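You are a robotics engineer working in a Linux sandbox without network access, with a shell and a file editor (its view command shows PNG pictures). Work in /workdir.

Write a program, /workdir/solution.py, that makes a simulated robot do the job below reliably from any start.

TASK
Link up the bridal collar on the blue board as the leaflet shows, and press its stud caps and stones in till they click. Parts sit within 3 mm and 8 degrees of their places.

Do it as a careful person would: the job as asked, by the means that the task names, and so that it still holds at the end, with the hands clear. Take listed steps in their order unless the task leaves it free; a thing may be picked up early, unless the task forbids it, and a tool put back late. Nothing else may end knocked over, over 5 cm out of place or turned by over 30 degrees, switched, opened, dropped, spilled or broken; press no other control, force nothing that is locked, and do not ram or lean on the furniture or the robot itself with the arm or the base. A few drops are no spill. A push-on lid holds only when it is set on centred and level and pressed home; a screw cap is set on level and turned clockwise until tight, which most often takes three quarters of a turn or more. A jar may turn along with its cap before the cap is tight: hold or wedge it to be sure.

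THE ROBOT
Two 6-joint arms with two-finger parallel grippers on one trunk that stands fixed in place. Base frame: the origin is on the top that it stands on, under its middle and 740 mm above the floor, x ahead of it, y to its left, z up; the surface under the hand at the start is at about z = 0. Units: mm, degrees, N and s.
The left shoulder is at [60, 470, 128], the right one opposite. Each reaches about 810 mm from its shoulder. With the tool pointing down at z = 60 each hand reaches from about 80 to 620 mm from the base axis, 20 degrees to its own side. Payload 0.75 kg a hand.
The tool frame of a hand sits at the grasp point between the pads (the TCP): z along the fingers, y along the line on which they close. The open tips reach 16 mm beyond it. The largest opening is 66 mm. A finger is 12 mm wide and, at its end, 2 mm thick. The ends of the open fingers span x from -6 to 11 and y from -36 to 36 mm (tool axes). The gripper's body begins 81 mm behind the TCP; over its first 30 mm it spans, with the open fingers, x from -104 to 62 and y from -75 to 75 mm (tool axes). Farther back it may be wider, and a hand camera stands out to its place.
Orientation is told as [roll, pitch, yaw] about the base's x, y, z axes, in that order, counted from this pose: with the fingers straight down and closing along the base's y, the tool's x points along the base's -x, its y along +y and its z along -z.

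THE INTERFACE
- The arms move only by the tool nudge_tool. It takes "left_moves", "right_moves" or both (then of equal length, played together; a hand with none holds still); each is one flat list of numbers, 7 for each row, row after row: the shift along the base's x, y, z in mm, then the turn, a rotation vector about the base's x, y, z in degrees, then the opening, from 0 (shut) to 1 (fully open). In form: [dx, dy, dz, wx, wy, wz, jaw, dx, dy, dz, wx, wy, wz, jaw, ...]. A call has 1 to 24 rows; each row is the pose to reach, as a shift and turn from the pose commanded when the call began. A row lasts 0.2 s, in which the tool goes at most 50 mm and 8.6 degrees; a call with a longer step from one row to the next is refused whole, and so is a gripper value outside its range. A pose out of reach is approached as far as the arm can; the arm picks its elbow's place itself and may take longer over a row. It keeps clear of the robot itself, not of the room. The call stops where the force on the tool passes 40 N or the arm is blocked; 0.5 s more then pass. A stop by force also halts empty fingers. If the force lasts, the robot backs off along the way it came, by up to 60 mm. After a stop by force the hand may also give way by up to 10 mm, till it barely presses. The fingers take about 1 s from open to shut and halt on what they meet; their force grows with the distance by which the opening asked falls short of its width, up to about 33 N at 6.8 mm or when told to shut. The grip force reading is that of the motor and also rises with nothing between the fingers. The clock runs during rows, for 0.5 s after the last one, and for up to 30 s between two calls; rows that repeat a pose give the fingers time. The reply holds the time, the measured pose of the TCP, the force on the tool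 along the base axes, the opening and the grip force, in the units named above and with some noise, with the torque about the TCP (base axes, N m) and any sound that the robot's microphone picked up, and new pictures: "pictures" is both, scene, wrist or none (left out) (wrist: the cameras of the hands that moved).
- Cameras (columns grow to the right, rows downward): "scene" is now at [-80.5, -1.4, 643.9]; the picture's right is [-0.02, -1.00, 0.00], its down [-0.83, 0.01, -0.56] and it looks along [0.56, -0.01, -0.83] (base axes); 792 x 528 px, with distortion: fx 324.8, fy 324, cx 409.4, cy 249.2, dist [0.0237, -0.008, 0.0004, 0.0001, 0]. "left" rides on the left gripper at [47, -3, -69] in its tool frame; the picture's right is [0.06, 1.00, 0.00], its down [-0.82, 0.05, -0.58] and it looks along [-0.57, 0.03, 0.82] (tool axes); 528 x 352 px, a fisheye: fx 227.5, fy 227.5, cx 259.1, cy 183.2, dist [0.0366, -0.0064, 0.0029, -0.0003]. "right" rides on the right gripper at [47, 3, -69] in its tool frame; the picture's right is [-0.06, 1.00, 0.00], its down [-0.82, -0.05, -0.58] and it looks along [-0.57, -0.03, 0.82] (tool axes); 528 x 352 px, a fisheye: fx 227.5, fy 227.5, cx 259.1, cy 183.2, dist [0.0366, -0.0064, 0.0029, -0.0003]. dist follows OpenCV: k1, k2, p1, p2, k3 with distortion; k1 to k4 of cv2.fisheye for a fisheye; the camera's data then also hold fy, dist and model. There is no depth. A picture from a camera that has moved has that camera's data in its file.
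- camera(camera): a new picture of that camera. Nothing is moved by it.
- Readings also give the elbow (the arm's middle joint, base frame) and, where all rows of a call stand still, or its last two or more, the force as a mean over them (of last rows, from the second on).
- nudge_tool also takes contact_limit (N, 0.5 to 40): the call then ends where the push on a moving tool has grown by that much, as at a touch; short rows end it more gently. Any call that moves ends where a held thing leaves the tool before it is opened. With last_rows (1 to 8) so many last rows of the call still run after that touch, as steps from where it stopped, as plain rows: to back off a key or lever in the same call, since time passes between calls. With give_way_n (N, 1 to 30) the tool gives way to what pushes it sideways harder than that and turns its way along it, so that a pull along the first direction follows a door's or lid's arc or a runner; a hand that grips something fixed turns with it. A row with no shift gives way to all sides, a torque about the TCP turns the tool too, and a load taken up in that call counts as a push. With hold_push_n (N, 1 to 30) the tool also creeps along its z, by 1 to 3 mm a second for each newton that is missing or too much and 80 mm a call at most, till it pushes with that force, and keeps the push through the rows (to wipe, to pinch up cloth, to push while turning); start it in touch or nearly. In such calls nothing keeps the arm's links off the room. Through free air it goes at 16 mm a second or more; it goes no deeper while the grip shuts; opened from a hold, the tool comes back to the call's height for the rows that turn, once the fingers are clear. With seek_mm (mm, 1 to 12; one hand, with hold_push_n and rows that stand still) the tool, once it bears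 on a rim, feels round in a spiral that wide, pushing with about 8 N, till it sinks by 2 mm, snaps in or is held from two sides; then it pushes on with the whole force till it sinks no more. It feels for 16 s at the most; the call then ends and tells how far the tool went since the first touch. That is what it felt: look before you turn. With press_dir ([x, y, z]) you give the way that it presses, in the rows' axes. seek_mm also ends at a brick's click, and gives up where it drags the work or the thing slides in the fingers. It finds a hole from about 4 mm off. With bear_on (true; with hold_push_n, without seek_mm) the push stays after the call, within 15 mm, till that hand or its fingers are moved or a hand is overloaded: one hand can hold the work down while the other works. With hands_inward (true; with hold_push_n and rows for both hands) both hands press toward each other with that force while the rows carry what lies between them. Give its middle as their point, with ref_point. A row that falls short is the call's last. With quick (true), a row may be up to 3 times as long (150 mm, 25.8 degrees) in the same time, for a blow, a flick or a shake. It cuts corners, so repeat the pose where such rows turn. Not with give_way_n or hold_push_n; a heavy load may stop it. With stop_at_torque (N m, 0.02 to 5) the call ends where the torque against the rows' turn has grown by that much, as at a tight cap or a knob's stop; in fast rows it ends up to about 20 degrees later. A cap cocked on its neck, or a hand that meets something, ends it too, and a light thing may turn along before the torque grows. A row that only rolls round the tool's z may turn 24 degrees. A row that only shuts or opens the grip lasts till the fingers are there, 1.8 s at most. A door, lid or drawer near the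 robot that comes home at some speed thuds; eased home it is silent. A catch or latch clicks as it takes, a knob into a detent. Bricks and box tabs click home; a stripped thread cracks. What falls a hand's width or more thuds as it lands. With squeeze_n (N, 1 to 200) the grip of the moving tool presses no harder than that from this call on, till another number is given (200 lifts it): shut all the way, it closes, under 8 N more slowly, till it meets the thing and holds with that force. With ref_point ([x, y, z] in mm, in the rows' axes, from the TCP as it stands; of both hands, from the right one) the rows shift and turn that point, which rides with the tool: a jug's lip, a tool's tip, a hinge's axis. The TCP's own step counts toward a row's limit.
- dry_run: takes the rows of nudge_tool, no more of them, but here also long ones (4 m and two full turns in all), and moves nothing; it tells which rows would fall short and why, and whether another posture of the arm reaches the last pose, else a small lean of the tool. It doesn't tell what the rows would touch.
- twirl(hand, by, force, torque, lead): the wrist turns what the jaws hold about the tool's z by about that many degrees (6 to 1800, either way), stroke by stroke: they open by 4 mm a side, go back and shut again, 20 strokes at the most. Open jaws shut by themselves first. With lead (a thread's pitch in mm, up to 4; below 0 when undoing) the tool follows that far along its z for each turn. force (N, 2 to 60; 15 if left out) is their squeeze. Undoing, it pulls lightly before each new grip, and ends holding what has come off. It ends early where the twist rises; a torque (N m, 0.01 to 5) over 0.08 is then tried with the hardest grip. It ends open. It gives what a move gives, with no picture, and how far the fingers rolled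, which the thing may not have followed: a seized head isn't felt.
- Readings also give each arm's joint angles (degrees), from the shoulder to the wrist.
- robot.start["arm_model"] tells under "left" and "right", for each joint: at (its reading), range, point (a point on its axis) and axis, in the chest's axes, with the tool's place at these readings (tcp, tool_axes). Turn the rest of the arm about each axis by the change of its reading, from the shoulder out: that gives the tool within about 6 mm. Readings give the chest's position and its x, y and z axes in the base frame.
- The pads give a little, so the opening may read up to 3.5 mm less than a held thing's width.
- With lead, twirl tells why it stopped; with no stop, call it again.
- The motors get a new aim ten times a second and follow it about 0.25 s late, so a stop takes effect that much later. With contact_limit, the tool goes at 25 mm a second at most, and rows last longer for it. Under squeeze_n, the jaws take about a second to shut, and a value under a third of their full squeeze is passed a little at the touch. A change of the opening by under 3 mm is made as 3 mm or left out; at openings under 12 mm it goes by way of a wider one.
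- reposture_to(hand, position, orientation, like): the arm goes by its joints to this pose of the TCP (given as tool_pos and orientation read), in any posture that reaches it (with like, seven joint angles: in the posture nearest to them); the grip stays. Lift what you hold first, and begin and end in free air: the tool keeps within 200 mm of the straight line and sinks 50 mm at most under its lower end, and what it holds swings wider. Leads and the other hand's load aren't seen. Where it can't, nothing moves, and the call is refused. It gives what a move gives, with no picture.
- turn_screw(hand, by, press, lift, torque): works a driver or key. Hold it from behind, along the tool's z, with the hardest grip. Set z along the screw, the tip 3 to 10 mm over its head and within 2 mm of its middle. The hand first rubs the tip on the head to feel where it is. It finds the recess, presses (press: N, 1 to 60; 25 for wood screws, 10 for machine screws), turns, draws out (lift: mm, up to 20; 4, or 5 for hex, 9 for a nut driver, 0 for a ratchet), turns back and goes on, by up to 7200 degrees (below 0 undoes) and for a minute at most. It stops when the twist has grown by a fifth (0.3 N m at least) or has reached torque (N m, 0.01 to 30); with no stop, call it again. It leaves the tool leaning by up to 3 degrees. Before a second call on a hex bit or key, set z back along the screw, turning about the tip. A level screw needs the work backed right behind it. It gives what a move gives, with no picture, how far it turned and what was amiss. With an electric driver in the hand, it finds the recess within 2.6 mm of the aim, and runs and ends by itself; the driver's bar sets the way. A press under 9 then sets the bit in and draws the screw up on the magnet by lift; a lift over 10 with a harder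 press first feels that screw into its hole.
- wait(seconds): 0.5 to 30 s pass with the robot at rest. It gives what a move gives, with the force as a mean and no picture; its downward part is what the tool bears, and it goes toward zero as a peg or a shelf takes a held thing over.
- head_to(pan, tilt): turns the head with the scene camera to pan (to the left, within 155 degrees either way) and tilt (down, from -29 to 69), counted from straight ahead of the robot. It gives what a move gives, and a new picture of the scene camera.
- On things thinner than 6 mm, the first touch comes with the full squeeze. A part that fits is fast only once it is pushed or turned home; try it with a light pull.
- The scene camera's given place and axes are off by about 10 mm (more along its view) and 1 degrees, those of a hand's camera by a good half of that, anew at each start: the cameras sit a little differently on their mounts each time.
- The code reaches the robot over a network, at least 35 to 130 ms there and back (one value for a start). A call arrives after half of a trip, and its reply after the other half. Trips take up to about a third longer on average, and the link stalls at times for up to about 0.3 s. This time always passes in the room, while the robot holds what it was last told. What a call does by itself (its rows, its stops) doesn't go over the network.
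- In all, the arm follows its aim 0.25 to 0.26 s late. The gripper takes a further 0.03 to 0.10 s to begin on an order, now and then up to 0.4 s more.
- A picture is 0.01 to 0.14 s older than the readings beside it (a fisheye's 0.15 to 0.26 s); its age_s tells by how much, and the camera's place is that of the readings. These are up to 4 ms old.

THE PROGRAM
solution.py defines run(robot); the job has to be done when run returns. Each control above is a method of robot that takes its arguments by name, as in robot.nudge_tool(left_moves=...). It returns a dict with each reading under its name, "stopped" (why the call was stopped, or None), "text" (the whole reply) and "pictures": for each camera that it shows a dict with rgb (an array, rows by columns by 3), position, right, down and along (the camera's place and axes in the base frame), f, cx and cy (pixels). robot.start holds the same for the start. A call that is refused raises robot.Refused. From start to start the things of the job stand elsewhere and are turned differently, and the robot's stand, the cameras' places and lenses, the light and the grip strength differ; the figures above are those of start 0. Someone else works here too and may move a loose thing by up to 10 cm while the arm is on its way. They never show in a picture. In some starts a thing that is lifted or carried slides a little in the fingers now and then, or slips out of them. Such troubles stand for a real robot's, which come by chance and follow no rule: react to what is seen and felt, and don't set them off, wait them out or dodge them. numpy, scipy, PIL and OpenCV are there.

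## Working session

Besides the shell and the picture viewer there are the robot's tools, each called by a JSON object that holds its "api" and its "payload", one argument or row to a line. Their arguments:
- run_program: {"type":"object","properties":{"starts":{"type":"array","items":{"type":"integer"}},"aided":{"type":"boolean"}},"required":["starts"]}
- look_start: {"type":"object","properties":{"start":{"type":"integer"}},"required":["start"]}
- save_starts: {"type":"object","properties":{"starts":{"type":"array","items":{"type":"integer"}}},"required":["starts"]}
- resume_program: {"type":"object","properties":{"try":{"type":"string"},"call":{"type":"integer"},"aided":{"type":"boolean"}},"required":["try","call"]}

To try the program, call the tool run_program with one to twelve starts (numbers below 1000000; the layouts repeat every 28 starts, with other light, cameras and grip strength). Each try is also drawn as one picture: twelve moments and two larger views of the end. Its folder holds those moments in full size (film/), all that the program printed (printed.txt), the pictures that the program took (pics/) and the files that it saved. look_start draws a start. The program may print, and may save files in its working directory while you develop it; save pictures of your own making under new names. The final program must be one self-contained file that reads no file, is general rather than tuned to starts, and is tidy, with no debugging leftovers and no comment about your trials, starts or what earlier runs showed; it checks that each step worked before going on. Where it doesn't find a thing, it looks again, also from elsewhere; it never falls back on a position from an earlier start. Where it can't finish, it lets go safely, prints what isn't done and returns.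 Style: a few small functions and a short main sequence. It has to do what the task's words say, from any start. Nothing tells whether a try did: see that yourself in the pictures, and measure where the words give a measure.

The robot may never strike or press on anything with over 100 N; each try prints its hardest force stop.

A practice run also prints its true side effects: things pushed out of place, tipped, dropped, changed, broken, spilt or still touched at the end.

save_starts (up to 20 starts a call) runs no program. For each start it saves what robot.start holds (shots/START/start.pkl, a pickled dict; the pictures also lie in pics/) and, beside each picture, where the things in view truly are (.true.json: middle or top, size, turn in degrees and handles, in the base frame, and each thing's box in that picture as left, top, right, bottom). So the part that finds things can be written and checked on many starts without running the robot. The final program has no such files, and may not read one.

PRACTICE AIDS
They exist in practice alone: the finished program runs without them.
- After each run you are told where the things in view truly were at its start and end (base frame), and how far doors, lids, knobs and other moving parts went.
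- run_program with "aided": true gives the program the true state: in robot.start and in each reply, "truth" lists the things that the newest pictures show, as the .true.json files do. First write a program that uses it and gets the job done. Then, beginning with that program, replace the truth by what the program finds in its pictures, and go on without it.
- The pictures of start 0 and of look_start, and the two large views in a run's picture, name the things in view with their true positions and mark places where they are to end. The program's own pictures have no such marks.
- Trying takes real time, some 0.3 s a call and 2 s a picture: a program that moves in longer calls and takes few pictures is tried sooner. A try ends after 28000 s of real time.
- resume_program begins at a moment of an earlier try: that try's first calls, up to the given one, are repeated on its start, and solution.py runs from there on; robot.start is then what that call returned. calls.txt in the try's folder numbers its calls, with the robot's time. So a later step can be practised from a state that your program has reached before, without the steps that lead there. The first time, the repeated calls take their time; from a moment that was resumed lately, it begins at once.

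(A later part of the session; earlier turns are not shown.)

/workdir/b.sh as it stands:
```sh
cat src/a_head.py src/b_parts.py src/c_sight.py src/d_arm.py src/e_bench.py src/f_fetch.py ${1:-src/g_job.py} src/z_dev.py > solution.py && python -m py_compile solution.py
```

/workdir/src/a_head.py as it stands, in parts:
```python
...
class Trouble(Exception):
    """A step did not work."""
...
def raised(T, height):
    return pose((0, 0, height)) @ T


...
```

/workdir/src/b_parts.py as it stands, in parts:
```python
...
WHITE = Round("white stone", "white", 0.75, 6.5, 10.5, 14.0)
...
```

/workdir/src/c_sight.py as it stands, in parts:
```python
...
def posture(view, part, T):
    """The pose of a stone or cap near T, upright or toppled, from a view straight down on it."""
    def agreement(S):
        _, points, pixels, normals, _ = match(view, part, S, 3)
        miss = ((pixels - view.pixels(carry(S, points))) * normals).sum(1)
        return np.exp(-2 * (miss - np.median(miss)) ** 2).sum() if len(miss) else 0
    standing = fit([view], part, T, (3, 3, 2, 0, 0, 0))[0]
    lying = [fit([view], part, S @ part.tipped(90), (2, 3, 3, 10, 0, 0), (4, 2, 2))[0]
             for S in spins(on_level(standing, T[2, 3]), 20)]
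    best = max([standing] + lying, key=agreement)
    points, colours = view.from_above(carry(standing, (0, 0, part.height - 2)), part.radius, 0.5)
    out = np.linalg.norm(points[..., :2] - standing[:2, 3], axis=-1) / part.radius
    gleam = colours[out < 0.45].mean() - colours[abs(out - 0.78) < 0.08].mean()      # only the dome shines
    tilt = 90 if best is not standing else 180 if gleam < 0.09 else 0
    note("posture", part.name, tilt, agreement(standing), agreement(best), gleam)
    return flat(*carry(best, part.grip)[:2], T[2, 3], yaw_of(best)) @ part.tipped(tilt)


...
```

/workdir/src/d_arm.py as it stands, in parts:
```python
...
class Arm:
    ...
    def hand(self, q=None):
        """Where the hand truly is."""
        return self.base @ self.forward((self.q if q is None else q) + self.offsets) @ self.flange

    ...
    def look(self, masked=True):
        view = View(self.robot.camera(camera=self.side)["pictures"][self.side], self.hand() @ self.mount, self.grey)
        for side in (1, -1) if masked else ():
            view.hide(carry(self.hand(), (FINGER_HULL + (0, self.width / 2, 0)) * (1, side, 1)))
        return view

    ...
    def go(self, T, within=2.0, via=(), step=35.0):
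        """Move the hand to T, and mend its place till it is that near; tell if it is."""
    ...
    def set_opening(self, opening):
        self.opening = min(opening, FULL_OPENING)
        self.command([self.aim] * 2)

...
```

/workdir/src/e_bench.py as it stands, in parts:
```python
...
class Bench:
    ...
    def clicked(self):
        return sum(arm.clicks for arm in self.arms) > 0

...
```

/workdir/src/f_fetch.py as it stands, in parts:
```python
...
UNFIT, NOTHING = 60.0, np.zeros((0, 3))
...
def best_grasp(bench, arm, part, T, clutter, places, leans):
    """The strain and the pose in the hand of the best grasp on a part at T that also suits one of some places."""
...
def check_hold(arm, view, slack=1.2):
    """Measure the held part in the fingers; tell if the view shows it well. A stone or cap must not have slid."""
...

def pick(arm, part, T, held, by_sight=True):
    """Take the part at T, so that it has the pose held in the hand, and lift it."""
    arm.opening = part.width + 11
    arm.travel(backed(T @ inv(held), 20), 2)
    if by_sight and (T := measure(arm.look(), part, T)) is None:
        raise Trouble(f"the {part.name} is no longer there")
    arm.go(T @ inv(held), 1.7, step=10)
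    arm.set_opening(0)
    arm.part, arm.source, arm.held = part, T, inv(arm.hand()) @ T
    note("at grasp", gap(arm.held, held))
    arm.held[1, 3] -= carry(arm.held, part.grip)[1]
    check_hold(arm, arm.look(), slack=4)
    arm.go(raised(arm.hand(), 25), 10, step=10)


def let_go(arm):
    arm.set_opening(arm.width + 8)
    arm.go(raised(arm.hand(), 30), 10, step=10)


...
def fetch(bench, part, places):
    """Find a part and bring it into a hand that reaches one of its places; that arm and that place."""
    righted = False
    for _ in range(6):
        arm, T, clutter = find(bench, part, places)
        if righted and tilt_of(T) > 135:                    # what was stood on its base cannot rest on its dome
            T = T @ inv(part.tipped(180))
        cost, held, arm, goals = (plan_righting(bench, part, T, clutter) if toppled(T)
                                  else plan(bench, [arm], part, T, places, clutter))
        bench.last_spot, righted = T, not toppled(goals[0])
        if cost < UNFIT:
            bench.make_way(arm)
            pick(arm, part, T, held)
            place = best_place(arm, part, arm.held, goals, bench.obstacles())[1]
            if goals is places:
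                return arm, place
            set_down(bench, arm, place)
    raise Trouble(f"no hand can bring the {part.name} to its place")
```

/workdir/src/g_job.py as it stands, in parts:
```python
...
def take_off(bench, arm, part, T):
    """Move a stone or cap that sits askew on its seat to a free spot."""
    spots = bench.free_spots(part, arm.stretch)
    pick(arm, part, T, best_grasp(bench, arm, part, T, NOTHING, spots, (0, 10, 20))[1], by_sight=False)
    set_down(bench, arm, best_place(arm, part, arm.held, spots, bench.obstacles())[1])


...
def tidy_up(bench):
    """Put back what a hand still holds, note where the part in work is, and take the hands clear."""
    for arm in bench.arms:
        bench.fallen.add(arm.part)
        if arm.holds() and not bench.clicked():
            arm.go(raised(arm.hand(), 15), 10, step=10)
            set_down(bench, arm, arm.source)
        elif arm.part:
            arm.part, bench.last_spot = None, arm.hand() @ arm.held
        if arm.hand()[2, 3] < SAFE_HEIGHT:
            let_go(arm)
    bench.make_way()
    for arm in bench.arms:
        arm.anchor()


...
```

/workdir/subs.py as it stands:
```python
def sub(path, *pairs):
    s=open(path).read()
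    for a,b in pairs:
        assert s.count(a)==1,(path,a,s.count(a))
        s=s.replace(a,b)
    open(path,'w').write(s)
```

View /workdir/v/a.png

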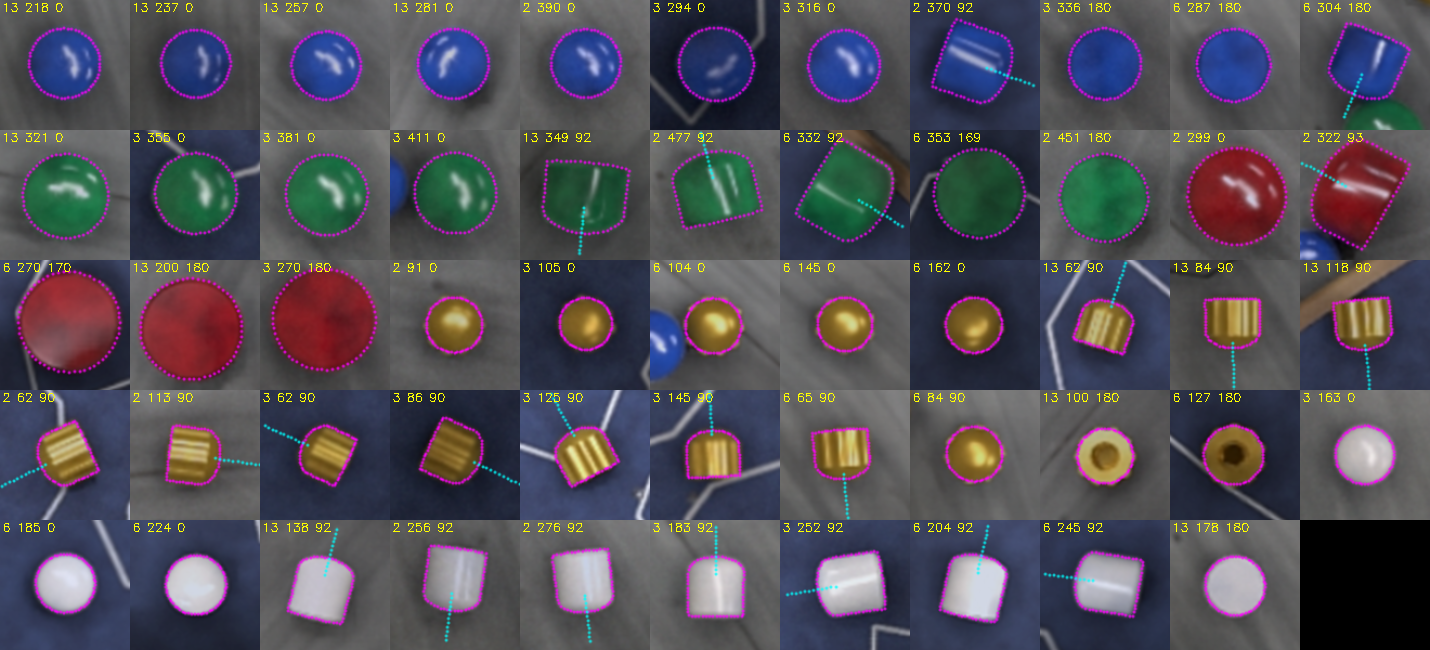

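```bash
cd /workdir && python t7.py 2>/dev/null | grep -E "blue|green" | awk '$5<30 || $5>150 {print $3,$5,$(NF-2)}' | tr '\n' ';'; python - <<'E'
from subs import sub
sub('src/c_sight.py',("180 if gleam < 0.09 else 0","180 if gleam < (0.045 if part is WHITE else 0.13) else 0"))
sub('src/f_fetch.py',
('''def pick(arm, part, T, held, by_sight=True):
    """Take the part at T, so that it has the pose held in the hand, and lift it."""
''','''def grasp(arm, part, T, held, by_sight=True):
    """Grip the part at T, so that it has the pose held in the hand."""
'''),
('''    check_hold(arm, arm.look(), slack=4)
    arm.go(raised(arm.hand(), 25), 10, step=10)
''','''    check_hold(arm, arm.look(), slack=4)
'''),
('''def let_go(arm):
    arm.set_opening(arm.width + 8)
    arm.go(raised(arm.hand(), 30), 10, step=10)
''','''def lift(arm, height):
    arm.go(raised(arm.hand(), height), 10, step=10)


def let_go(arm):
    arm.set_opening(arm.width + 8)
    lift(arm, 30)
'''),
('''            pick(arm, part, T, held)
''','''            grasp(arm, part, T, held)
            lift(arm, 25)
'''))
sub('src/g_job.py',
('''    """Move a stone or cap that sits askew on its seat to a free spot."""
''','''    """Move a stone or cap that sits askew on its seat to a free spot, unless the grip makes it click in."""
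'''),
('''    pick(arm, part, T, best_grasp(bench, arm, part, T, NOTHING, spots, (0, 10, 20))[1], by_sight=False)
''','''    grasp(arm, part, T, best_grasp(bench, arm, part, T, NOTHING, spots, (0, 10, 20))[1], by_sight=False)
    for height in (0, 2, 3, 3):
        lift(arm, height)
        if bench.clicked():
            raise Trouble(f"the {part.name} is still to be pressed")
    lift(arm, 20)
'''),
("            arm.go(raised(arm.hand(), 15), 10, step=10)\n","            lift(arm, 15)\n"))
E
sh b.sh
```

```text
blue 0 0.27;blue 0 0.22;blue 0 0.29;blue 0 0.31;blue 0 0.31;blue 0 0.16;blue 0 0.31;blue 180 -0.01;blue 180 -0.02;blue 180 0.15;green 0 0.29;green 0 0.29;green 0 0.32;green 0 0.31;green 169 -0.01;green 180 -0.05;
```

{"api": "run_program", "payload": {
  "starts": [28,35,36,37,38,39,40,42,43,44,45,46]
}}

```text
start 28: the program ran to its end; ended at 860 s after 584 calls; force stops 0; side effects: none; picture: runs/027_start28/film.png
truly, at the start (base frame, mm): long pendant plate middle [220.0, 161.0, 6.0], turned -8.0 degrees; left end plate middle [481.0, 202.0, 5.0], turned 61.0 degrees; right end plate middle [356.0, 208.0, 5.0], turned 154.0 degrees; link plate middle [93.0, 319.0, 4.0], turned -83.0 degrees; link plate middle [241.0, 264.0, 4.0], turned 164.0 degrees; stud cap middle [221.0, -292.0, 6.0], turned 108.0 degrees; stud cap middle [291.0, -280.0, 6.0], turned -92.0 degrees; stud cap middle [344.0, -232.0, 6.0], turned -148.0 degrees; stud cap middle [71.0, -118.0, 6.0], turned -78.0 degrees; red cabochon middle [186.0, -356.0, 8.0], turned 99.0 degrees; white cabochon middle [133.0, -304.0, 7.0], turned 113.0 degrees; white cabochon middle [281.0, -170.0, 7.0], turned -87.0 degrees; green cabochon middle [186.0, -197.0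, 8.0], turned -143.0 degrees; green cabochon middle [314.0, -352.0, 8.0], turned 77.0 degrees; blue cabochon middle [325.0, -196.0, 8.0], turned -92.0 degrees; blue cabochon middle [293.0, 133.0, 8.0], turned -110.0 degrees
truly, at the end (base frame, mm): long pendant plate middle [196.0, -30.0, 22.0], turned -90.0 degrees; left end plate middle [291.0, 67.0, 21.0], turned -154.0 degrees; right end plate middle [291.0, -127.0, 21.0], turned -26.0 degrees; link plate middle [230.0, -86.0, 20.0], turned -58.0 degrees; link plate middle [231.0, 26.0, 20.0], turned -122.0 degrees; stud cap middle [227.0, -56.0, 26.0], turned 153.0 degrees; stud cap middle [255.0, 41.0, 26.0], turned 71.0 degrees; stud cap middle [255.0, -101.0, 26.0], turned -158.0 degrees; stud cap middle [227.0, -3.0, 26.0], turned -48.0 degrees; red cabochon middle [221.0, -30.0, 26.0], turned -172.0 degrees; white cabochon middle [171.0, -30.0, 25.0], turned 55.0 degrees; white cabochon middle [194.0, -30.0, 25.0], turned 5.0 degrees; green cabochon middle [234.0, -83.0, 26.0], turned -109.0 degrees; green cabochon middle [235.0, 23.0, 26.0], turned 121.0 degrees; blue cabochon middle [276.0, 60.0, 26.0], turned -125.0 degrees; blue cabochon middle [276.0, -120.0, 26.0], turned -122.0 degrees
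[77] TROUBLE the right end plate is no longer there
[234] REPLY t=362.9 ['the right tool went since the first touch: [-0.2, -0.5, -0.9]', 'heard: snap', 'stopped in row 2 (right hand): it sank and bears again, or is held from two sides; the commanded pose is now the measured one']
[462] REPLY t=693.5 ['the right tool went since the first touch: [1.3, 1.7, -4.3]', 'stopped in row 2 (right hand): it sank and bears again, or is held from two sides; the commanded pose is now the measured one']
The collar is done.
cpu 38.5

start 35: the program ran to its end; ended at 890 s after 649 calls; force stops 0; side effects: none; picture: runs/027_start35/film.png
truly, at the start (base frame, mm): long pendant plate middle [183.0, 138.0, 6.0], turned 140.0 degrees; left end plate middle [505.0, 304.0, 5.0], turned 66.0 degrees; right end plate middle [377.0, 190.0, 5.0], turned -82.0 degrees; link plate middle [192.0, 259.0, 4.0], turned -114.0 degrees; link plate middle [307.0, 320.0, 4.0], turned -20.0 degrees; stud cap middle [125.0, -161.0, 6.0], turned -150.0 degrees; stud cap middle [289.0, -271.0, 6.0], turned 96.0 degrees; stud cap middle [429.0, -197.0, 6.0], turned 123.0 degrees; stud cap middle [356.0, -267.0, 6.0], turned 111.0 degrees; red cabochon middle [294.0, -226.0, 8.0], turned -115.0 degrees; white cabochon middle [420.0, -297.0, 7.0], turned -51.0 degrees; white cabochon middle [160.0, -185.0, 7.0], turned -129.0 degrees; green cabochon middle [346.0, -325.0, 8.0], turned 42.0 degrees; green cabochon middle [181.0, -406.0, 8.0], turned -137.0 degrees; blue cabochon middle [480.0, -315.0, 8.0], turned 139.0 degrees; blue cabochon middle [233.0, -213.0, 8.0], turned 36.0 degrees
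truly, at the end (base frame, mm): long pendant plate middle [247.0, -30.0, 22.0], turned -90.0 degrees; left end plate middle [341.0, 68.0, 21.0], turned -153.0 degrees; right end plate middle [341.0, -127.0, 21.0], turned -26.0 degrees; link plate middle [280.0, -86.0, 20.0], turned -59.0 degrees; link plate middle [281.0, 26.0, 20.0], turned -123.0 degrees; stud cap middle [277.0, -4.0, 26.0], turned -150.0 degrees; stud cap middle [278.0, -57.0, 26.0], turned 141.0 degrees; stud cap middle [307.0, 42.0, 26.0], turned 149.0 degrees; stud cap middle [305.0, -102.0, 26.0], turned 144.0 degrees; red cabochon middle [272.0, -30.0, 26.0], turned -26.0 degrees; white cabochon middle [222.0, -31.0, 25.0], turned -36.0 degrees; white cabochon middle [245.0, -30.0, 25.0], turned 156.0 degrees; green cabochon middle [285.0, -84.0, 26.0], turned 118.0 degrees; green cabochon middle [181.0, -406.0, 8.0], turned -137.0 degrees; blue cabochon middle [326.0, 60.0, 26.0], turned 164.0 degrees; blue cabochon middle [326.0, -120.0, 26.0], turned 84.0 degrees
r as the arm can: row 1 (row 1: the arm would meet the robot's body; short by 16.0 mm and 1.0 degrees)"]
[593] REPLY t=836.4 ["right hand out of reach, approached as far as the arm can: row 1 (row 1: the arm would meet the robot's body; short by 15.0 mm and 1.0 degrees)"]
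[595] REPLY t=838.0 ["right hand out of reach, approached as far as the arm can: row 1 (row 1: the arm would meet the robot's body; short by 15.0 mm and 1.0 degrees)"]
[597] REPLY t=839.6 ["right hand out of reach, approached as far as the arm can: row 1 (row 1: the arm would meet the robot's body; short by 17.0 mm and 1.0 degrees)"]
[597] TROUBLE it found no way there; nothing moved
[609] REPLY t=853.7 ["right hand out of reach, approached as far as the arm can: row 1 (row 1: the arm would meet the robot's body; short by 5.0 mm and 1.0 degrees)"]
[611] REPLY t=855.3 ["right hand out of reach, approached as far as the arm can: row 1 (row 1: the arm would meet the robot's body; short by 18.0 mm and 0.0 degrees)"]
[613] REPLY t=856.9 ["right hand out of reach, approached as far as the arm can: row 1 (row 1: the arm would meet the robot's body; short by 17.0 mm and 0.0 degrees)"]
[613] TROUBLE it found no way there; nothing moved
[625] REPLY t=871.3 ["right hand out of reach, approached as far as the arm can: row 1 (row 1: the arm would meet the robot's body; short by 4.0 mm and 0.0 degrees)"]
[627] REPLY t=872.9 ["right hand out of reach, approached as far as the arm can: row 1 (row 1: the arm would meet the robot's body; short by 16.0 mm and 1.0 degrees)"]
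[629] REPLY t=874.6 ["right hand out of reach, approached as far as the arm can: row 1 (row 1: the arm would meet the robot's body; short by 15.0 mm and 1.0 degrees)"]
[631] REPLY t=876.2 ["right hand out of reach, approached as far as the arm can: row 1 (row 1: the arm would meet the robot's body; short by 15.0 mm and 1.0 degrees)"]
[633] REPLY t=877.8 ["right hand out of reach, approached as far as the arm can: row 1 (row 1: the arm would meet the robot's body; short by 16.0 mm and 1.0 degrees)"]
[635] REPLY t=879.4 ["right hand out of reach, approached as far as the arm can: row 1 (row 1: the arm would meet the robot's body; short by 16.0 mm and 1.0 degrees)"]
[637] REPLY t=881.0 ["right hand out of reach, approached as far as the arm can: row 1 (row 1: the arm would meet the robot's body; short by 16.0 mm and 2.0 degrees)"]
[640] TROUBLE the green stone is not in the fingers
Not done: press in a green stone on the left link
cpu 37.7

start 36: the program ran to its end; ended at 745 s after 501 calls; force stops 0; side effects: none; picture: runs/027_start36/film.png
truly, at the start (base frame, mm): long pendant plate middle [124.0, 124.0, 6.0], turned 144.0 degrees; left end plate middle [459.0, 258.0, 5.0], turned -172.0 degrees; right end plate middle [421.0, 111.0, 5.0], turned -119.0 degrees; link plate middle [170.0, 238.0, 4.0], turned 53.0 degrees; link plate middle [330.0, 234.0, 4.0], turned -6.0 degrees; stud cap middle [246.0, -312.0, 6.0], turned -168.0 degrees; stud cap middle [345.0, -379.0, 6.0], turned 129.0 degrees; stud cap middle [275.0, -269.0, 6.0], turned -79.0 degrees; stud cap middle [156.0, -364.0, 6.0], turned 8.0 degrees; red cabochon middle [274.0, -449.0, 8.0], turned 5.0 degrees; white cabochon middle [286.0, -373.0, 7.0], turned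 160.0 degrees; white cabochon middle [408.0, -417.0, 7.0], turned 63.0 degrees; green cabochon middle [171.0, -36.0, 8.0], turned 167.0 degrees; green cabochon middle [409.0, -322.0, 8.0], turned 90.0 degrees; blue cabochon middle [460.0, -297.0, 8.0], turned 125.0 degrees; blue cabochon middle [136.0, -223.0, 8.0], turned 62.0 degrees
truly, at the end (base frame, mm): long pendant plate middle [246.0, -80.0, 22.0], turned -90.0 degrees; left end plate middle [341.0, 16.0, 21.0], turned -154.0 degrees; right end plate middle [341.0, -176.0, 21.0], turned -23.0 degrees; link plate middle [279.0, -137.0, 20.0], turned -59.0 degrees; link plate middle [281.0, -25.0, 20.0], turned -122.0 degrees; stud cap middle [277.0, -107.0, 26.0], turned -125.0 degrees; stud cap middle [305.0, -9.0, 26.0], turned -176.0 degrees; stud cap middle [304.0, -153.0, 26.0], turned -72.0 degrees; stud cap middle [277.0, -54.0, 26.0], turned 7.0 degrees; red cabochon middle [271.0, -80.0, 26.0], turned -55.0 degrees; white cabochon middle [244.0, -80.0, 25.0], turned 129.0 degrees; white cabochon middle [221.0, -80.0, 25.0], turned 62.0 degrees; green cabochon middle [283.0, -134.0, 26.0], turned 91.0 degrees; green cabochon middle [285.0, -28.0, 26.0], turned 135.0 degrees; blue cabochon middle [326.0, 10.0, 26.0], turned 136.0 degrees; blue cabochon middle [325.0, -170.0, 26.0], turned 98.0 degrees
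The collar is done.
cpu 32.0

start 37: the program ran to its end; ended at 874 s after 572 calls; force stops 0; side effects: none; picture: runs/027_start37/film.png
truly, at the start (base frame, mm): long pendant plate middle [260.0, 162.0, 6.0], turned -95.0 degrees; left end plate middle [370.0, 206.0, 5.0], turned -91.0 degrees; right end plate middle [216.0, 274.0, 5.0], turned -89.0 degrees; link plate middle [139.0, 303.0, 4.0], turned -82.0 degrees; link plate middle [85.0, 124.0, 4.0], turned -131.0 degrees; stud cap middle [113.0, -102.0, 6.0], turned -14.0 degrees; stud cap middle [206.0, -446.0, 6.0], turned 65.0 degrees; stud cap middle [169.0, -262.0, 6.0], turned 28.0 degrees; stud cap middle [338.0, -348.0, 6.0], turned 130.0 degrees; red cabochon middle [394.0, -59.0, 8.0], turned -33.0 degrees; white cabochon middle [444.0, -341.0, 7.0], turned 79.0 degrees; white cabochon middle [164.0, -324.0, 7.0], turned -152.0 degrees; green cabochon middle [238.0, -279.0, 8.0], turned 23.0 degrees; green cabochon middle [232.0, -343.0, 8.0], turned 92.0 degrees; blue cabochon middle [474.0, -266.0, 8.0], turned 56.0 degrees; blue cabochon middle [68.0, -131.0, 8.0], turned 29.0 degrees
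truly, at the end (base frame, mm): long pendant plate middle [197.0, -31.0, 22.0], turned -90.0 degrees; left end plate middle [291.0, 67.0, 21.0], turned -154.0 degrees; right end plate middle [291.0, -127.0, 21.0], turned -24.0 degrees; link plate middle [231.0, 25.0, 20.0], turned -121.0 degrees; link plate middle [230.0, -87.0, 20.0], turned -60.0 degrees; stud cap middle [228.0, -57.0, 26.0], turned 91.0 degrees; stud cap middle [254.0, -103.0, 26.0], turned 115.0 degrees; stud cap middle [228.0, -4.0, 26.0], turned 43.0 degrees; stud cap middle [255.0, 41.0, 26.0], turned 172.0 degrees; red cabochon middle [222.0, -30.0, 26.0], turned 12.0 degrees; white cabochon middle [195.0, -31.0, 25.0], turned 79.0 degrees; white cabochon middle [172.0, -31.0, 25.0], turned 164.0 degrees; green cabochon middle [235.0, 22.0, 26.0], turned 50.0 degrees; green cabochon middle [235.0, -84.0, 26.0], turned 167.0 degrees; blue cabochon middle [276.0, 60.0, 26.0], turned 63.0 degrees; blue cabochon middle [275.0, -121.0, 26.0], turned 78.0 degrees
[147] TROUBLE the left end plate is no longer there
[366] REPLY t=582.1 ['the right tool went since the first touch: [-0.9, -2.5, -2.7]', 'stopped in row 2 (right hand): it sank and bears again, or is held from two sides; the commanded pose is now the measured one']
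The collar is done.
cpu 45.1

start 38: the program ran to its end; ended at 754 s after 483 calls; force stops 0; side effects: none; picture: runs/027_start38/film.png
truly, at the start (base frame, mm): long pendant plate middle [71.0, 102.0, 6.0], turned 171.0 degrees; left end plate middle [377.0, 243.0, 5.0], turned 2.0 degrees; right end plate middle [199.0, 139.0, 5.0], turned 72.0 degrees; link plate middle [18.0, 268.0, 4.0], turned -136.0 degrees; link plate middle [212.0, 270.0, 4.0], turned 86.0 degrees; stud cap middle [200.0, -284.0, 6.0], turned 171.0 degrees; stud cap middle [291.0, -391.0, 6.0], turned 26.0 degrees; stud cap middle [232.0, -439.0, 6.0], turned 3.0 degrees; stud cap middle [276.0, -262.0, 6.0], turned 178.0 degrees; red cabochon middle [357.0, -112.0, 8.0], turned 115.0 degrees; white cabochon middle [354.0, 31.0, 7.0], turned -171.0 degrees; white cabochon middle [379.0, -330.0, 7.0], turned -72.0 degrees; green cabochon middle [190.0, -438.0, 8.0], turned -91.0 degrees; green cabochon middle [-16.0, -260.0, 8.0], turned -101.0 degrees; blue cabochon middle [59.0, -217.0, 8.0], turned -104.0 degrees; blue cabochon middle [361.0, -232.0, 8.0], turned 61.0 degrees
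truly, at the end (base frame, mm): long pendant plate middle [148.0, -80.0, 22.0], turned -90.0 degrees; left end plate middle [241.0, 17.0, 21.0], turned -155.0 degrees; right end plate middle [241.0, -178.0, 21.0], turned -26.0 degrees; link plate middle [181.0, -136.0, 20.0], turned -59.0 degrees; link plate middle [181.0, -24.0, 20.0], turned -120.0 degrees; stud cap middle [179.0, -53.0, 26.0], turned -175.0 degrees; stud cap middle [178.0, -106.0, 26.0], turned 99.0 degrees; stud cap middle [206.0, -8.0, 27.0], turned -151.0 degrees; stud cap middle [206.0, -152.0, 26.0], turned -164.0 degrees; red cabochon middle [173.0, -80.0, 26.0], turned -109.0 degrees; white cabochon middle [123.0, -80.0, 25.0], turned -83.0 degrees; white cabochon middle [146.0, -80.0, 25.0], turned 109.0 degrees; green cabochon middle [185.0, -27.0, 26.0], turned -46.0 degrees; green cabochon middle [186.0, -134.0, 26.0], turned -100.0 degrees; blue cabochon middle [226.0, -171.0, 26.0], turned -100.0 degrees; blue cabochon middle [226.0, 10.0, 26.0], turned -79.0 degrees
[341] REPLY t=548.9 ['the left tool went since the first touch: [1.4, -0.4, 0.0]']
The collar is done.
cpu 30.2

start 39: the program ran to its end; ended at 793 s after 520 calls; force stops 0; side effects: none; picture: runs/027_start39/film.png
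truly, at the start (base frame, mm): long pendant plate middle [244.0, 137.0, 6.0], turned -71.0 degrees; left end plate middle [491.0, 269.0, 5.0], turned -63.0 degrees; right end plate middle [365.0, 165.0, 5.0], turned -62.0 degrees; link plate middle [179.0, 325.0, 4.0], turned -179.0 degrees; link plate middle [243.0, 253.0, 4.0], turned 3.0 degrees; stud cap middle [424.0, -337.0, 6.0], turned 1.0 degrees; stud cap middle [592.0, -364.0, 6.0], turned 108.0 degrees; stud cap middle [264.0, -319.0, 6.0], turned -80.0 degrees; stud cap middle [351.0, -279.0, 6.0], turned 29.0 degrees; red cabochon middle [401.0, -266.0, 8.0], turned -15.0 degrees; white cabochon middle [302.0, -288.0, 7.0], turned -119.0 degrees; white cabochon middle [447.0, -394.0, 7.0], turned 38.0 degrees; green cabochon middle [515.0, -334.0, 8.0], turned -64.0 degrees; green cabochon middle [153.0, 70.0, 8.0], turned 115.0 degrees; blue cabochon middle [120.0, -342.0, 8.0], turned -163.0 degrees; blue cabochon middle [404.0, -396.0, 8.0], turned 154.0 degrees
truly, at the end (base frame, mm): long pendant plate middle [247.0, -80.0, 22.0], turned -90.0 degrees; left end plate middle [341.0, 16.0, 21.0], turned -154.0 degrees; right end plate middle [341.0, -177.0, 21.0], turned -28.0 degrees; link plate middle [280.0, -25.0, 20.0], turned -121.0 degrees; link plate middle [281.0, -136.0, 20.0], turned -57.0 degrees; stud cap middle [306.0, -151.0, 26.0], turned 169.0 degrees; stud cap middle [305.0, -9.0, 26.0], turned -106.0 degrees; stud cap middle [278.0, -54.0, 26.0], turned -50.0 degrees; stud cap middle [278.0, -107.0, 26.0], turned 119.0 degrees; red cabochon middle [272.0, -80.0, 26.0], turned 28.0 degrees; white cabochon middle [245.0, -80.0, 25.0], turned -129.0 degrees; white cabochon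 middle [222.0, -81.0, 25.0], turned 55.0 degrees; green cabochon middle [284.0, -28.0, 26.0], turned 69.0 degrees; green cabochon middle [286.0, -133.0, 26.0], turned 149.0 degrees; blue cabochon middle [326.0, -170.0, 26.0], turned -129.0 degrees; blue cabochon middle [326.0, 10.0, 26.0], turned -136.0 degrees
[312] TROUBLE the white stone is no longer there
[381] REPLY t=596.1 ['the right tool went since the first touch: [0.1, -2.2, -3.3]', 'stopped in row 2 (right hand): it sank and bears again, or is held from two sides; the commanded pose is now the measured one']
The collar is done.
cpu 35.5

start 40: the program ran to its end; ended at 851 s after 537 calls; force stops 0; side effects: none; picture: runs/027_start40/film.png
truly, at the start (base frame, mm): long pendant plate middle [227.0, 110.0, 6.0], turned -20.0 degrees; left end plate middle [451.0, 204.0, 5.0], turned -91.0 degrees; right end plate middle [362.0, 146.0, 5.0], turned -86.0 degrees; link plate middle [90.0, 103.0, 4.0], turned 163.0 degrees; link plate middle [333.0, 270.0, 4.0], turned 19.0 degrees; stud cap middle [132.0, -78.0, 6.0], turned -165.0 degrees; stud cap middle [305.0, -424.0, 6.0], turned 25.0 degrees; stud cap middle [177.0, -232.0, 6.0], turned -135.0 degrees; stud cap middle [454.0, -372.0, 6.0], turned 19.0 degrees; red cabochon middle [408.0, -273.0, 8.0], turned 131.0 degrees; white cabochon middle [416.0, -431.0, 7.0], turned 100.0 degrees; white cabochon middle [452.0, -131.0, 7.0], turned 58.0 degrees; green cabochon middle [324.0, -256.0, 8.0], turned -78.0 degrees; green cabochon middle [84.0, -73.0, 8.0], turned 67.0 degrees; blue cabochon middle [247.0, -263.0, 8.0], turned 134.0 degrees; blue cabochon middle [462.0, 15.0, 8.0], turned 7.0 degrees
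truly, at the end (base frame, mm): long pendant plate middle [247.0, -80.0, 22.0], turned -91.0 degrees; left end plate middle [341.0, 17.0, 21.0], turned -153.0 degrees; right end plate middle [341.0, -176.0, 21.0], turned -23.0 degrees; link plate middle [279.0, -137.0, 20.0], turned -59.0 degrees; link plate middle [281.0, -25.0, 20.0], turned -121.0 degrees; stud cap middle [277.0, -107.0, 26.0], turned -151.0 degrees; stud cap middle [304.0, -153.0, 26.0], turned 76.0 degrees; stud cap middle [278.0, -55.0, 26.0], turned -122.0 degrees; stud cap middle [306.0, -9.0, 26.0], turned 88.0 degrees; red cabochon middle [272.0, -81.0, 26.0], turned 8.0 degrees; white cabochon middle [222.0, -80.0, 25.0], turned 113.0 degrees; white cabochon middle [245.0, -80.0, 25.0], turned -124.0 degrees; green cabochon middle [285.0, -28.0, 26.0], turned -51.0 degrees; green cabochon middle [283.0, -134.0, 26.0], turned -158.0 degrees; blue cabochon middle [325.0, -170.0, 26.0], turned 79.0 degrees; blue cabochon middle [326.0, 10.0, 26.0], turned -133.0 degrees
[73] REPLY t=120.7 ['the right tool went since the first touch: [-0.2, 0.2, -1.7]', 'stopped in row 2 (right hand): it sank and bears again, or is held from two sides; the commanded pose is now the measured one']
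[314] TROUBLE the white stone is no longer there
[333] TROUBLE the white stone is no longer there
[358] REPLY t=562.0 ['the right tool went since the first touch: [0.0, 0.2, -3.3]']
[384] REPLY t=611.9 ['the right tool went since the first touch: [0.0, -0.1, -2.9]']
[466] REPLY t=748.3 ['the left tool went since the first touch: [-1.4, 3.8, -2.5]', 'stopped in row 2 (left hand): it sank and bears again, or is held from two sides; the commanded pose is now the measured one']
The collar is done.
cpu 36.1

start 42: the program ran to its end; ended at 853 s after 535 calls; force stops 0; side effects: none; picture: runs/027_start42/film.png
truly, at the start (base frame, mm): long pendant plate middle [207.0, 227.0, 6.0], turned -93.0 degrees; left end plate middle [446.0, 366.0, 5.0], turned 52.0 degrees; right end plate middle [328.0, 278.0, 5.0], turned -68.0 degrees; link plate middle [219.0, 366.0, 4.0], turned 117.0 degrees; link plate middle [61.0, 248.0, 4.0], turned 111.0 degrees; stud cap middle [335.0, -171.0, 6.0], turned 153.0 degrees; stud cap middle [105.0, -4.0, 6.0], turned -99.0 degrees; stud cap middle [289.0, -266.0, 6.0], turned -121.0 degrees; stud cap middle [200.0, -183.0, 6.0], turned 62.0 degrees; red cabochon middle [252.0, -210.0, 8.0], turned 109.0 degrees; white cabochon middle [120.0, 185.0, 7.0], turned -103.0 degrees; white cabochon middle [233.0, -401.0, 7.0], turned -152.0 degrees; green cabochon middle [72.0, 60.0, 8.0], turned 60.0 degrees; green cabochon middle [402.0, -145.0, 8.0], turned 171.0 degrees; blue cabochon middle [183.0, -239.0, 8.0], turned -101.0 degrees; blue cabochon middle [45.0, -229.0, 8.0], turned 95.0 degrees
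truly, at the end (base frame, mm): long pendant plate middle [197.0, 20.0, 22.0], turned -91.0 degrees; left end plate middle [291.0, 117.0, 21.0], turned -154.0 degrees; right end plate middle [291.0, -77.0, 21.0], turned -25.0 degrees; link plate middle [230.0, 75.0, 20.0], turned -121.0 degrees; link plate middle [230.0, -36.0, 20.0], turned -59.0 degrees; stud cap middle [255.0, 92.0, 26.0], turned 104.0 degrees; stud cap middle [228.0, 46.0, 26.0], turned 156.0 degrees; stud cap middle [255.0, -52.0, 26.0], turned -102.0 degrees; stud cap middle [227.0, -7.0, 26.0], turned 93.0 degrees; red cabochon middle [222.0, 20.0, 26.0], turned -162.0 degrees; white cabochon middle [172.0, 20.0, 25.0], turned -45.0 degrees; white cabochon middle [195.0, 20.0, 25.0], turned -169.0 degrees; green cabochon middle [234.0, -34.0, 26.0], turned 150.0 degrees; green cabochon middle [235.0, 73.0, 26.0], turned -115.0 degrees; blue cabochon middle [276.0, 110.0, 26.0], turned -152.0 degrees; blue cabochon middle [276.0, -70.0, 26.0], turned 119.0 degrees
[74] TROUBLE the right end plate is no longer there
[329] REPLY t=513.1 ['the right tool went since the first touch: [1.7, -4.7, -4.3]', 'stopped in row 2 (right hand): it sank and bears again, or is held from two sides; the commanded pose is now the measured one']
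[417] REPLY t=648.2 ['the right tool went since the first touch: [0.7, -0.9, -0.3]']
[463] REPLY t=727.5 ['the left tool went since the first touch: [-1.8, 1.6, 0.2]']
The collar is done.
cpu 38.1

start 43: the program ran to its end; ended at 860 s after 535 calls; force stops 0; side effects: none; picture: runs/027_start43/film.png
truly, at the start (base frame, mm): long pendant plate middle [55.0, 114.0, 6.0], turned 112.0 degrees; left end plate middle [481.0, 302.0, 5.0], turned 64.0 degrees; right end plate middle [353.0, 225.0, 5.0], turned -122.0 degrees; link plate middle [113.0, 256.0, 4.0], turned -159.0 degrees; link plate middle [243.0, 272.0, 4.0], turned -88.0 degrees; stud cap middle [351.0, -202.0, 6.0], turned 4.0 degrees; stud cap middle [405.0, -2.0, 6.0], turned 111.0 degrees; stud cap middle [222.0, -387.0, 6.0], turned 87.0 degrees; stud cap middle [251.0, -223.0, 6.0], turned -98.0 degrees; red cabochon middle [330.0, -292.0, 8.0], turned -134.0 degrees; white cabochon middle [77.0, -240.0, 7.0], turned 35.0 degrees; white cabochon middle [99.0, -176.0, 7.0], turned 4.0 degrees; green cabochon middle [230.0, -302.0, 8.0], turned 80.0 degrees; green cabochon middle [407.0, -181.0, 8.0], turned 7.0 degrees; blue cabochon middle [337.0, -236.0, 8.0], turned 117.0 degrees; blue cabochon middle [434.0, -333.0, 8.0], turned 37.0 degrees
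truly, at the end (base frame, mm): long pendant plate middle [198.0, -30.0, 22.0], turned -91.0 degrees; left end plate middle [291.0, 68.0, 21.0], turned -153.0 degrees; right end plate middle [291.0, -127.0, 21.0], turned -26.0 degrees; link plate middle [231.0, -86.0, 20.0], turned -58.0 degrees; link plate middle [232.0, 25.0, 20.0], turned -122.0 degrees; stud cap middle [255.0, -102.0, 26.0], turned -6.0 degrees; stud cap middle [257.0, 41.0, 26.0], turned -87.0 degrees; stud cap middle [228.0, -56.0, 26.0], turned 146.0 degrees; stud cap middle [229.0, -4.0, 26.0], turned -71.0 degrees; red cabochon middle [223.0, -30.0, 26.0], turned 150.0 degrees; white cabochon middle [196.0, -30.0, 25.0], turned -41.0 degrees; white cabochon middle [173.0, -29.0, 25.0], turned -57.0 degrees; green cabochon middle [235.0, -83.0, 26.0], turned 142.0 degrees; green cabochon middle [236.0, 22.0, 26.0], turned 80.0 degrees; blue cabochon middle [276.0, -121.0, 26.0], turned 166.0 degrees; blue cabochon middle [277.0, 60.0, 26.0], turned 111.0 degrees
[83] REPLY t=146.5 ['stopped in row 7 (left hand): the held thing left the tool; the commanded pose is now the measured one']
[83] TROUBLE the left arm was stopped: stopped in row 7 (left hand): the held thing left the tool; the commanded pose is now the measured one
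[338] REPLY t=553.4 ['the right tool went since the first touch: [-0.2, -0.4, -4.4]', 'heard: snap', 'stopped in row 2 (right hand): it sank and bears again, or is held from two sides; the commanded pose is now the measured one']
[453] REPLY t=727.8 ['the right tool went since the first touch: [-0.8, -1.9, -1.1]', 'heard: snap', 'stopped in row 2 (right hand): it sank and bears again, or is held from two sides; the commanded pose is now the measured one']
[513] REPLY t=828.6 ['the right tool went since the first touch: [-0.3, -0.4, -0.1]']
The collar is done.
cpu 34.4

start 44: the program ran to its end; ended at 716 s after 477 calls; force stops 0; side effects: none; picture: runs/027_start44/film.png
truly, at the start (base frame, mm): long pendant plate middle [281.0, 117.0, 6.0], turned -87.0 degrees; left end plate middle [489.0, 229.0, 5.0], turned -78.0 degrees; right end plate middle [353.0, 249.0, 5.0], turned 139.0 degrees; link plate middle [127.0, 278.0, 4.0], turned 44.0 degrees; link plate middle [237.0, 211.0, 4.0], turned -94.0 degrees; stud cap middle [268.0, -339.0, 6.0], turned -23.0 degrees; stud cap middle [446.0, -230.0, 6.0], turned 56.0 degrees; stud cap middle [329.0, -457.0, 6.0], turned -4.0 degrees; stud cap middle [76.0, -309.0, 6.0], turned 28.0 degrees; red cabochon middle [232.0, -478.0, 8.0], turned 110.0 degrees; white cabochon middle [145.0, -185.0, 7.0], turned -23.0 degrees; white cabochon middle [291.0, -373.0, 7.0], turned 18.0 degrees; green cabochon middle [384.0, -247.0, 8.0], turned 91.0 degrees; green cabochon middle [50.0, -189.0, 8.0], turned 49.0 degrees; blue cabochon middle [376.0, -420.0, 8.0], turned 31.0 degrees; blue cabochon middle [288.0, -435.0, 8.0], turned 31.0 degrees
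truly, at the end (base frame, mm): long pendant plate middle [246.0, -81.0, 22.0], turned -91.0 degrees; left end plate middle [341.0, 17.0, 21.0], turned -153.0 degrees; right end plate middle [341.0, -176.0, 21.0], turned -23.0 degrees; link plate middle [279.0, -137.0, 20.0], turned -59.0 degrees; link plate middle [281.0, -25.0, 20.0], turned -122.0 degrees; stud cap middle [277.0, -107.0, 26.0], turned 36.0 degrees; stud cap middle [304.0, -153.0, 26.0], turned -71.0 degrees; stud cap middle [306.0, -9.0, 26.0], turned 68.0 degrees; stud cap middle [277.0, -55.0, 26.0], turned 13.0 degrees; red cabochon middle [271.0, -81.0, 26.0], turned 155.0 degrees; white cabochon middle [244.0, -80.0, 25.0], turned -99.0 degrees; white cabochon middle [221.0, -80.0, 25.0], turned 4.0 degrees; green cabochon middle [285.0, -28.0, 26.0], turned 88.0 degrees; green cabochon middle [283.0, -134.0, 26.0], turned 66.0 degrees; blue cabochon middle [326.0, 10.0, 26.0], turned 88.0 degrees; blue cabochon middle [325.0, -170.0, 26.0], turned 129.0 degrees
[392] REPLY t=596.9 ['the right tool went since the first touch: [-2.2, -0.1, -2.7]']
The collar is done.
cpu 34.4

start 45: the program ran to its end; ended at 875 s after 567 calls; force stops 0; side effects: none; picture: runs/027_start45/film.png
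truly, at the start (base frame, mm): long pendant plate middle [280.0, 168.0, 6.0], turned 179.0 degrees; left end plate middle [510.0, 272.0, 5.0], turned -102.0 degrees; right end plate middle [411.0, 222.0, 5.0], turned -81.0 degrees; link plate middle [61.0, 127.0, 4.0], turned -11.0 degrees; link plate middle [183.0, 257.0, 4.0], turned -17.0 degrees; stud cap middle [271.0, -230.0, 6.0], turned -64.0 degrees; stud cap middle [387.0, -203.0, 6.0], turned 160.0 degrees; stud cap middle [349.0, -252.0, 6.0], turned -66.0 degrees; stud cap middle [95.0, -21.0, 6.0], turned 132.0 degrees; red cabochon middle [169.0, -261.0, 8.0], turned 23.0 degrees; white cabochon middle [343.0, -296.0, 7.0], turned 157.0 degrees; white cabochon middle [329.0, -179.0, 7.0], turned -112.0 degrees; green cabochon middle [247.0, -419.0, 8.0], turned 7.0 degrees; green cabochon middle [408.0, -436.0, 8.0], turned 1.0 degrees; blue cabochon middle [443.0, -198.0, 8.0], turned 167.0 degrees; blue cabochon middle [236.0, -198.0, 8.0], turned 28.0 degrees
truly, at the end (base frame, mm): long pendant plate middle [247.0, -30.0, 22.0], turned -91.0 degrees; left end plate middle [341.0, 66.0, 21.0], turned -157.0 degrees; right end plate middle [341.0, -126.0, 21.0], turned -23.0 degrees; link plate middle [279.0, -87.0, 20.0], turned -59.0 degrees; link plate middle [280.0, 25.0, 20.0], turned -119.0 degrees; stud cap middle [277.0, -57.0, 26.0], turned -169.0 degrees; stud cap middle [304.0, -103.0, 26.0], turned 152.0 degrees; stud cap middle [304.0, 43.0, 26.0], turned -10.0 degrees; stud cap middle [278.0, -4.0, 26.0], turned 46.0 degrees; red cabochon middle [272.0, -31.0, 26.0], turned 99.0 degrees; white cabochon middle [222.0, -30.0, 25.0], turned 127.0 degrees; white cabochon middle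 [245.0, -30.0, 25.0], turned -23.0 degrees; green cabochon middle [284.0, -85.0, 26.0], turned 99.0 degrees; green cabochon middle [284.0, 22.0, 26.0], turned 76.0 degrees; blue cabochon middle [325.0, 60.0, 26.0], turned 25.0 degrees; blue cabochon middle [325.0, -120.0, 26.0], turned 82.0 degrees
[67] REPLY t=124.2 ['the left tool went since the first touch: [-0.6, 0.9, -4.5]', 'stopped in row 2 (left hand): it sank and bears again, or is held from two sides; the commanded pose is now the measured one']
[384] REPLY t=598.0 ['the right tool went since the first touch: [-0.5, -2.1, -3.7]', 'heard: snap', 'stopped in row 2 (right hand): it sank and bears again, or is held from two sides; the commanded pose is now the measured one']
[494] REPLY t=773.2 ['the left tool went since the first touch: [0.5, -1.5, -4.2]']
The collar is done.
cpu 38.7

start 46: the program ran to its end; ended at 659 s after 287 calls; force stops 0; side effects: none; picture: runs/027_start46/film.png
truly, at the start (base frame, mm): long pendant plate middle [95.0, 97.0, 6.0], turned 50.0 degrees; left end plate middle [484.0, 272.0, 5.0], turned -9.0 degrees; right end plate middle [338.0, 164.0, 5.0], turned -93.0 degrees; link plate middle [203.0, 238.0, 4.0], turned 153.0 degrees; link plate middle [216.0, 128.0, 4.0], turned -145.0 degrees; stud cap middle [149.0, -13.0, 6.0], turned -136.0 degrees; stud cap middle [82.0, -130.0, 6.0], turned -95.0 degrees; stud cap middle [36.0, -335.0, 6.0], turned 180.0 degrees; stud cap middle [307.0, -246.0, 6.0], turned 91.0 degrees; red cabochon middle [448.0, -299.0, 8.0], turned -15.0 degrees; white cabochon middle [311.0, -291.0, 7.0], turned 77.0 degrees; white cabochon middle [293.0, -442.0, 7.0], turned 61.0 degrees; green cabochon middle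 [148.0, -123.0, 8.0], turned 118.0 degrees; green cabochon middle [454.0, -132.0, 8.0], turned 108.0 degrees; blue cabochon middle [177.0, -281.0, 8.0], turned 61.0 degrees; blue cabochon middle [324.0, -401.0, 8.0], turned -78.0 degrees
truly, at the end (base frame, mm): long pendant plate middle [94.0, 77.0, 6.0], turned 66.0 degrees; left end plate middle [484.0, 272.0, 5.0], turned -9.0 degrees; right end plate middle [338.0, 164.0, 5.0], turned -93.0 degrees; link plate middle [203.0, 238.0, 4.0], turned 153.0 degrees; link plate middle [216.0, 128.0, 4.0], turned -145.0 degrees; stud cap middle [149.0, -13.0, 6.0], turned -136.0 degrees; stud cap middle [82.0, -130.0, 6.0], turned -95.0 degrees; stud cap middle [36.0, -335.0, 6.0], turned 180.0 degrees; stud cap middle [307.0, -246.0, 6.0], turned 91.0 degrees; red cabochon middle [448.0, -299.0, 8.0], turned -15.0 degrees; white cabochon middle [311.0, -291.0, 7.0], turned 77.0 degrees; white cabochon middle [293.0, -442.0, 7.0], turned 61.0 degrees; green cabochon middle [148.0, -123.0, 8.0], turned 118.0 degrees; green cabochon middle [454.0, -132.0, 8.0], turned 108.0 degrees; blue cabochon middle [177.0, -281.0, 8.0], turned 61.0 degrees; blue cabochon middle [324.0, -401.0, 8.0], turned -78.0 degrees
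[94] TROUBLE the pendant plate was not found
[144] TROUBLE the pendant plate was not found
[162] REPLY t=371.5 ['stopped in row 3 (left hand): the held thing left the tool; the commanded pose is now the measured one']
[162] TROUBLE the left arm was stopped: stopped in row 3 (left hand): the held thing left the tool; the commanded pose is now the measured one
[179] TROUBLE the pendant plate is no longer there
[233] TROUBLE the pendant plate was not found
[284] TROUBLE the pendant plate was not found
Not done: lay the pendant; lay the right end; lay the left end; lay the right link; lay the left link; press in a stud cap on the pendant; press in a stud cap on the pendant; press in a stud cap on the right end; press in a stud cap on the left end; press in a white stone on the pendant; press in a white stone on the pendant; press in a red stone on the pendant; press in a blue stone on the right end; press in a blue stone on the left end; press in a green stone on the right link; press in a green stone on the left link
cpu 76.5
```

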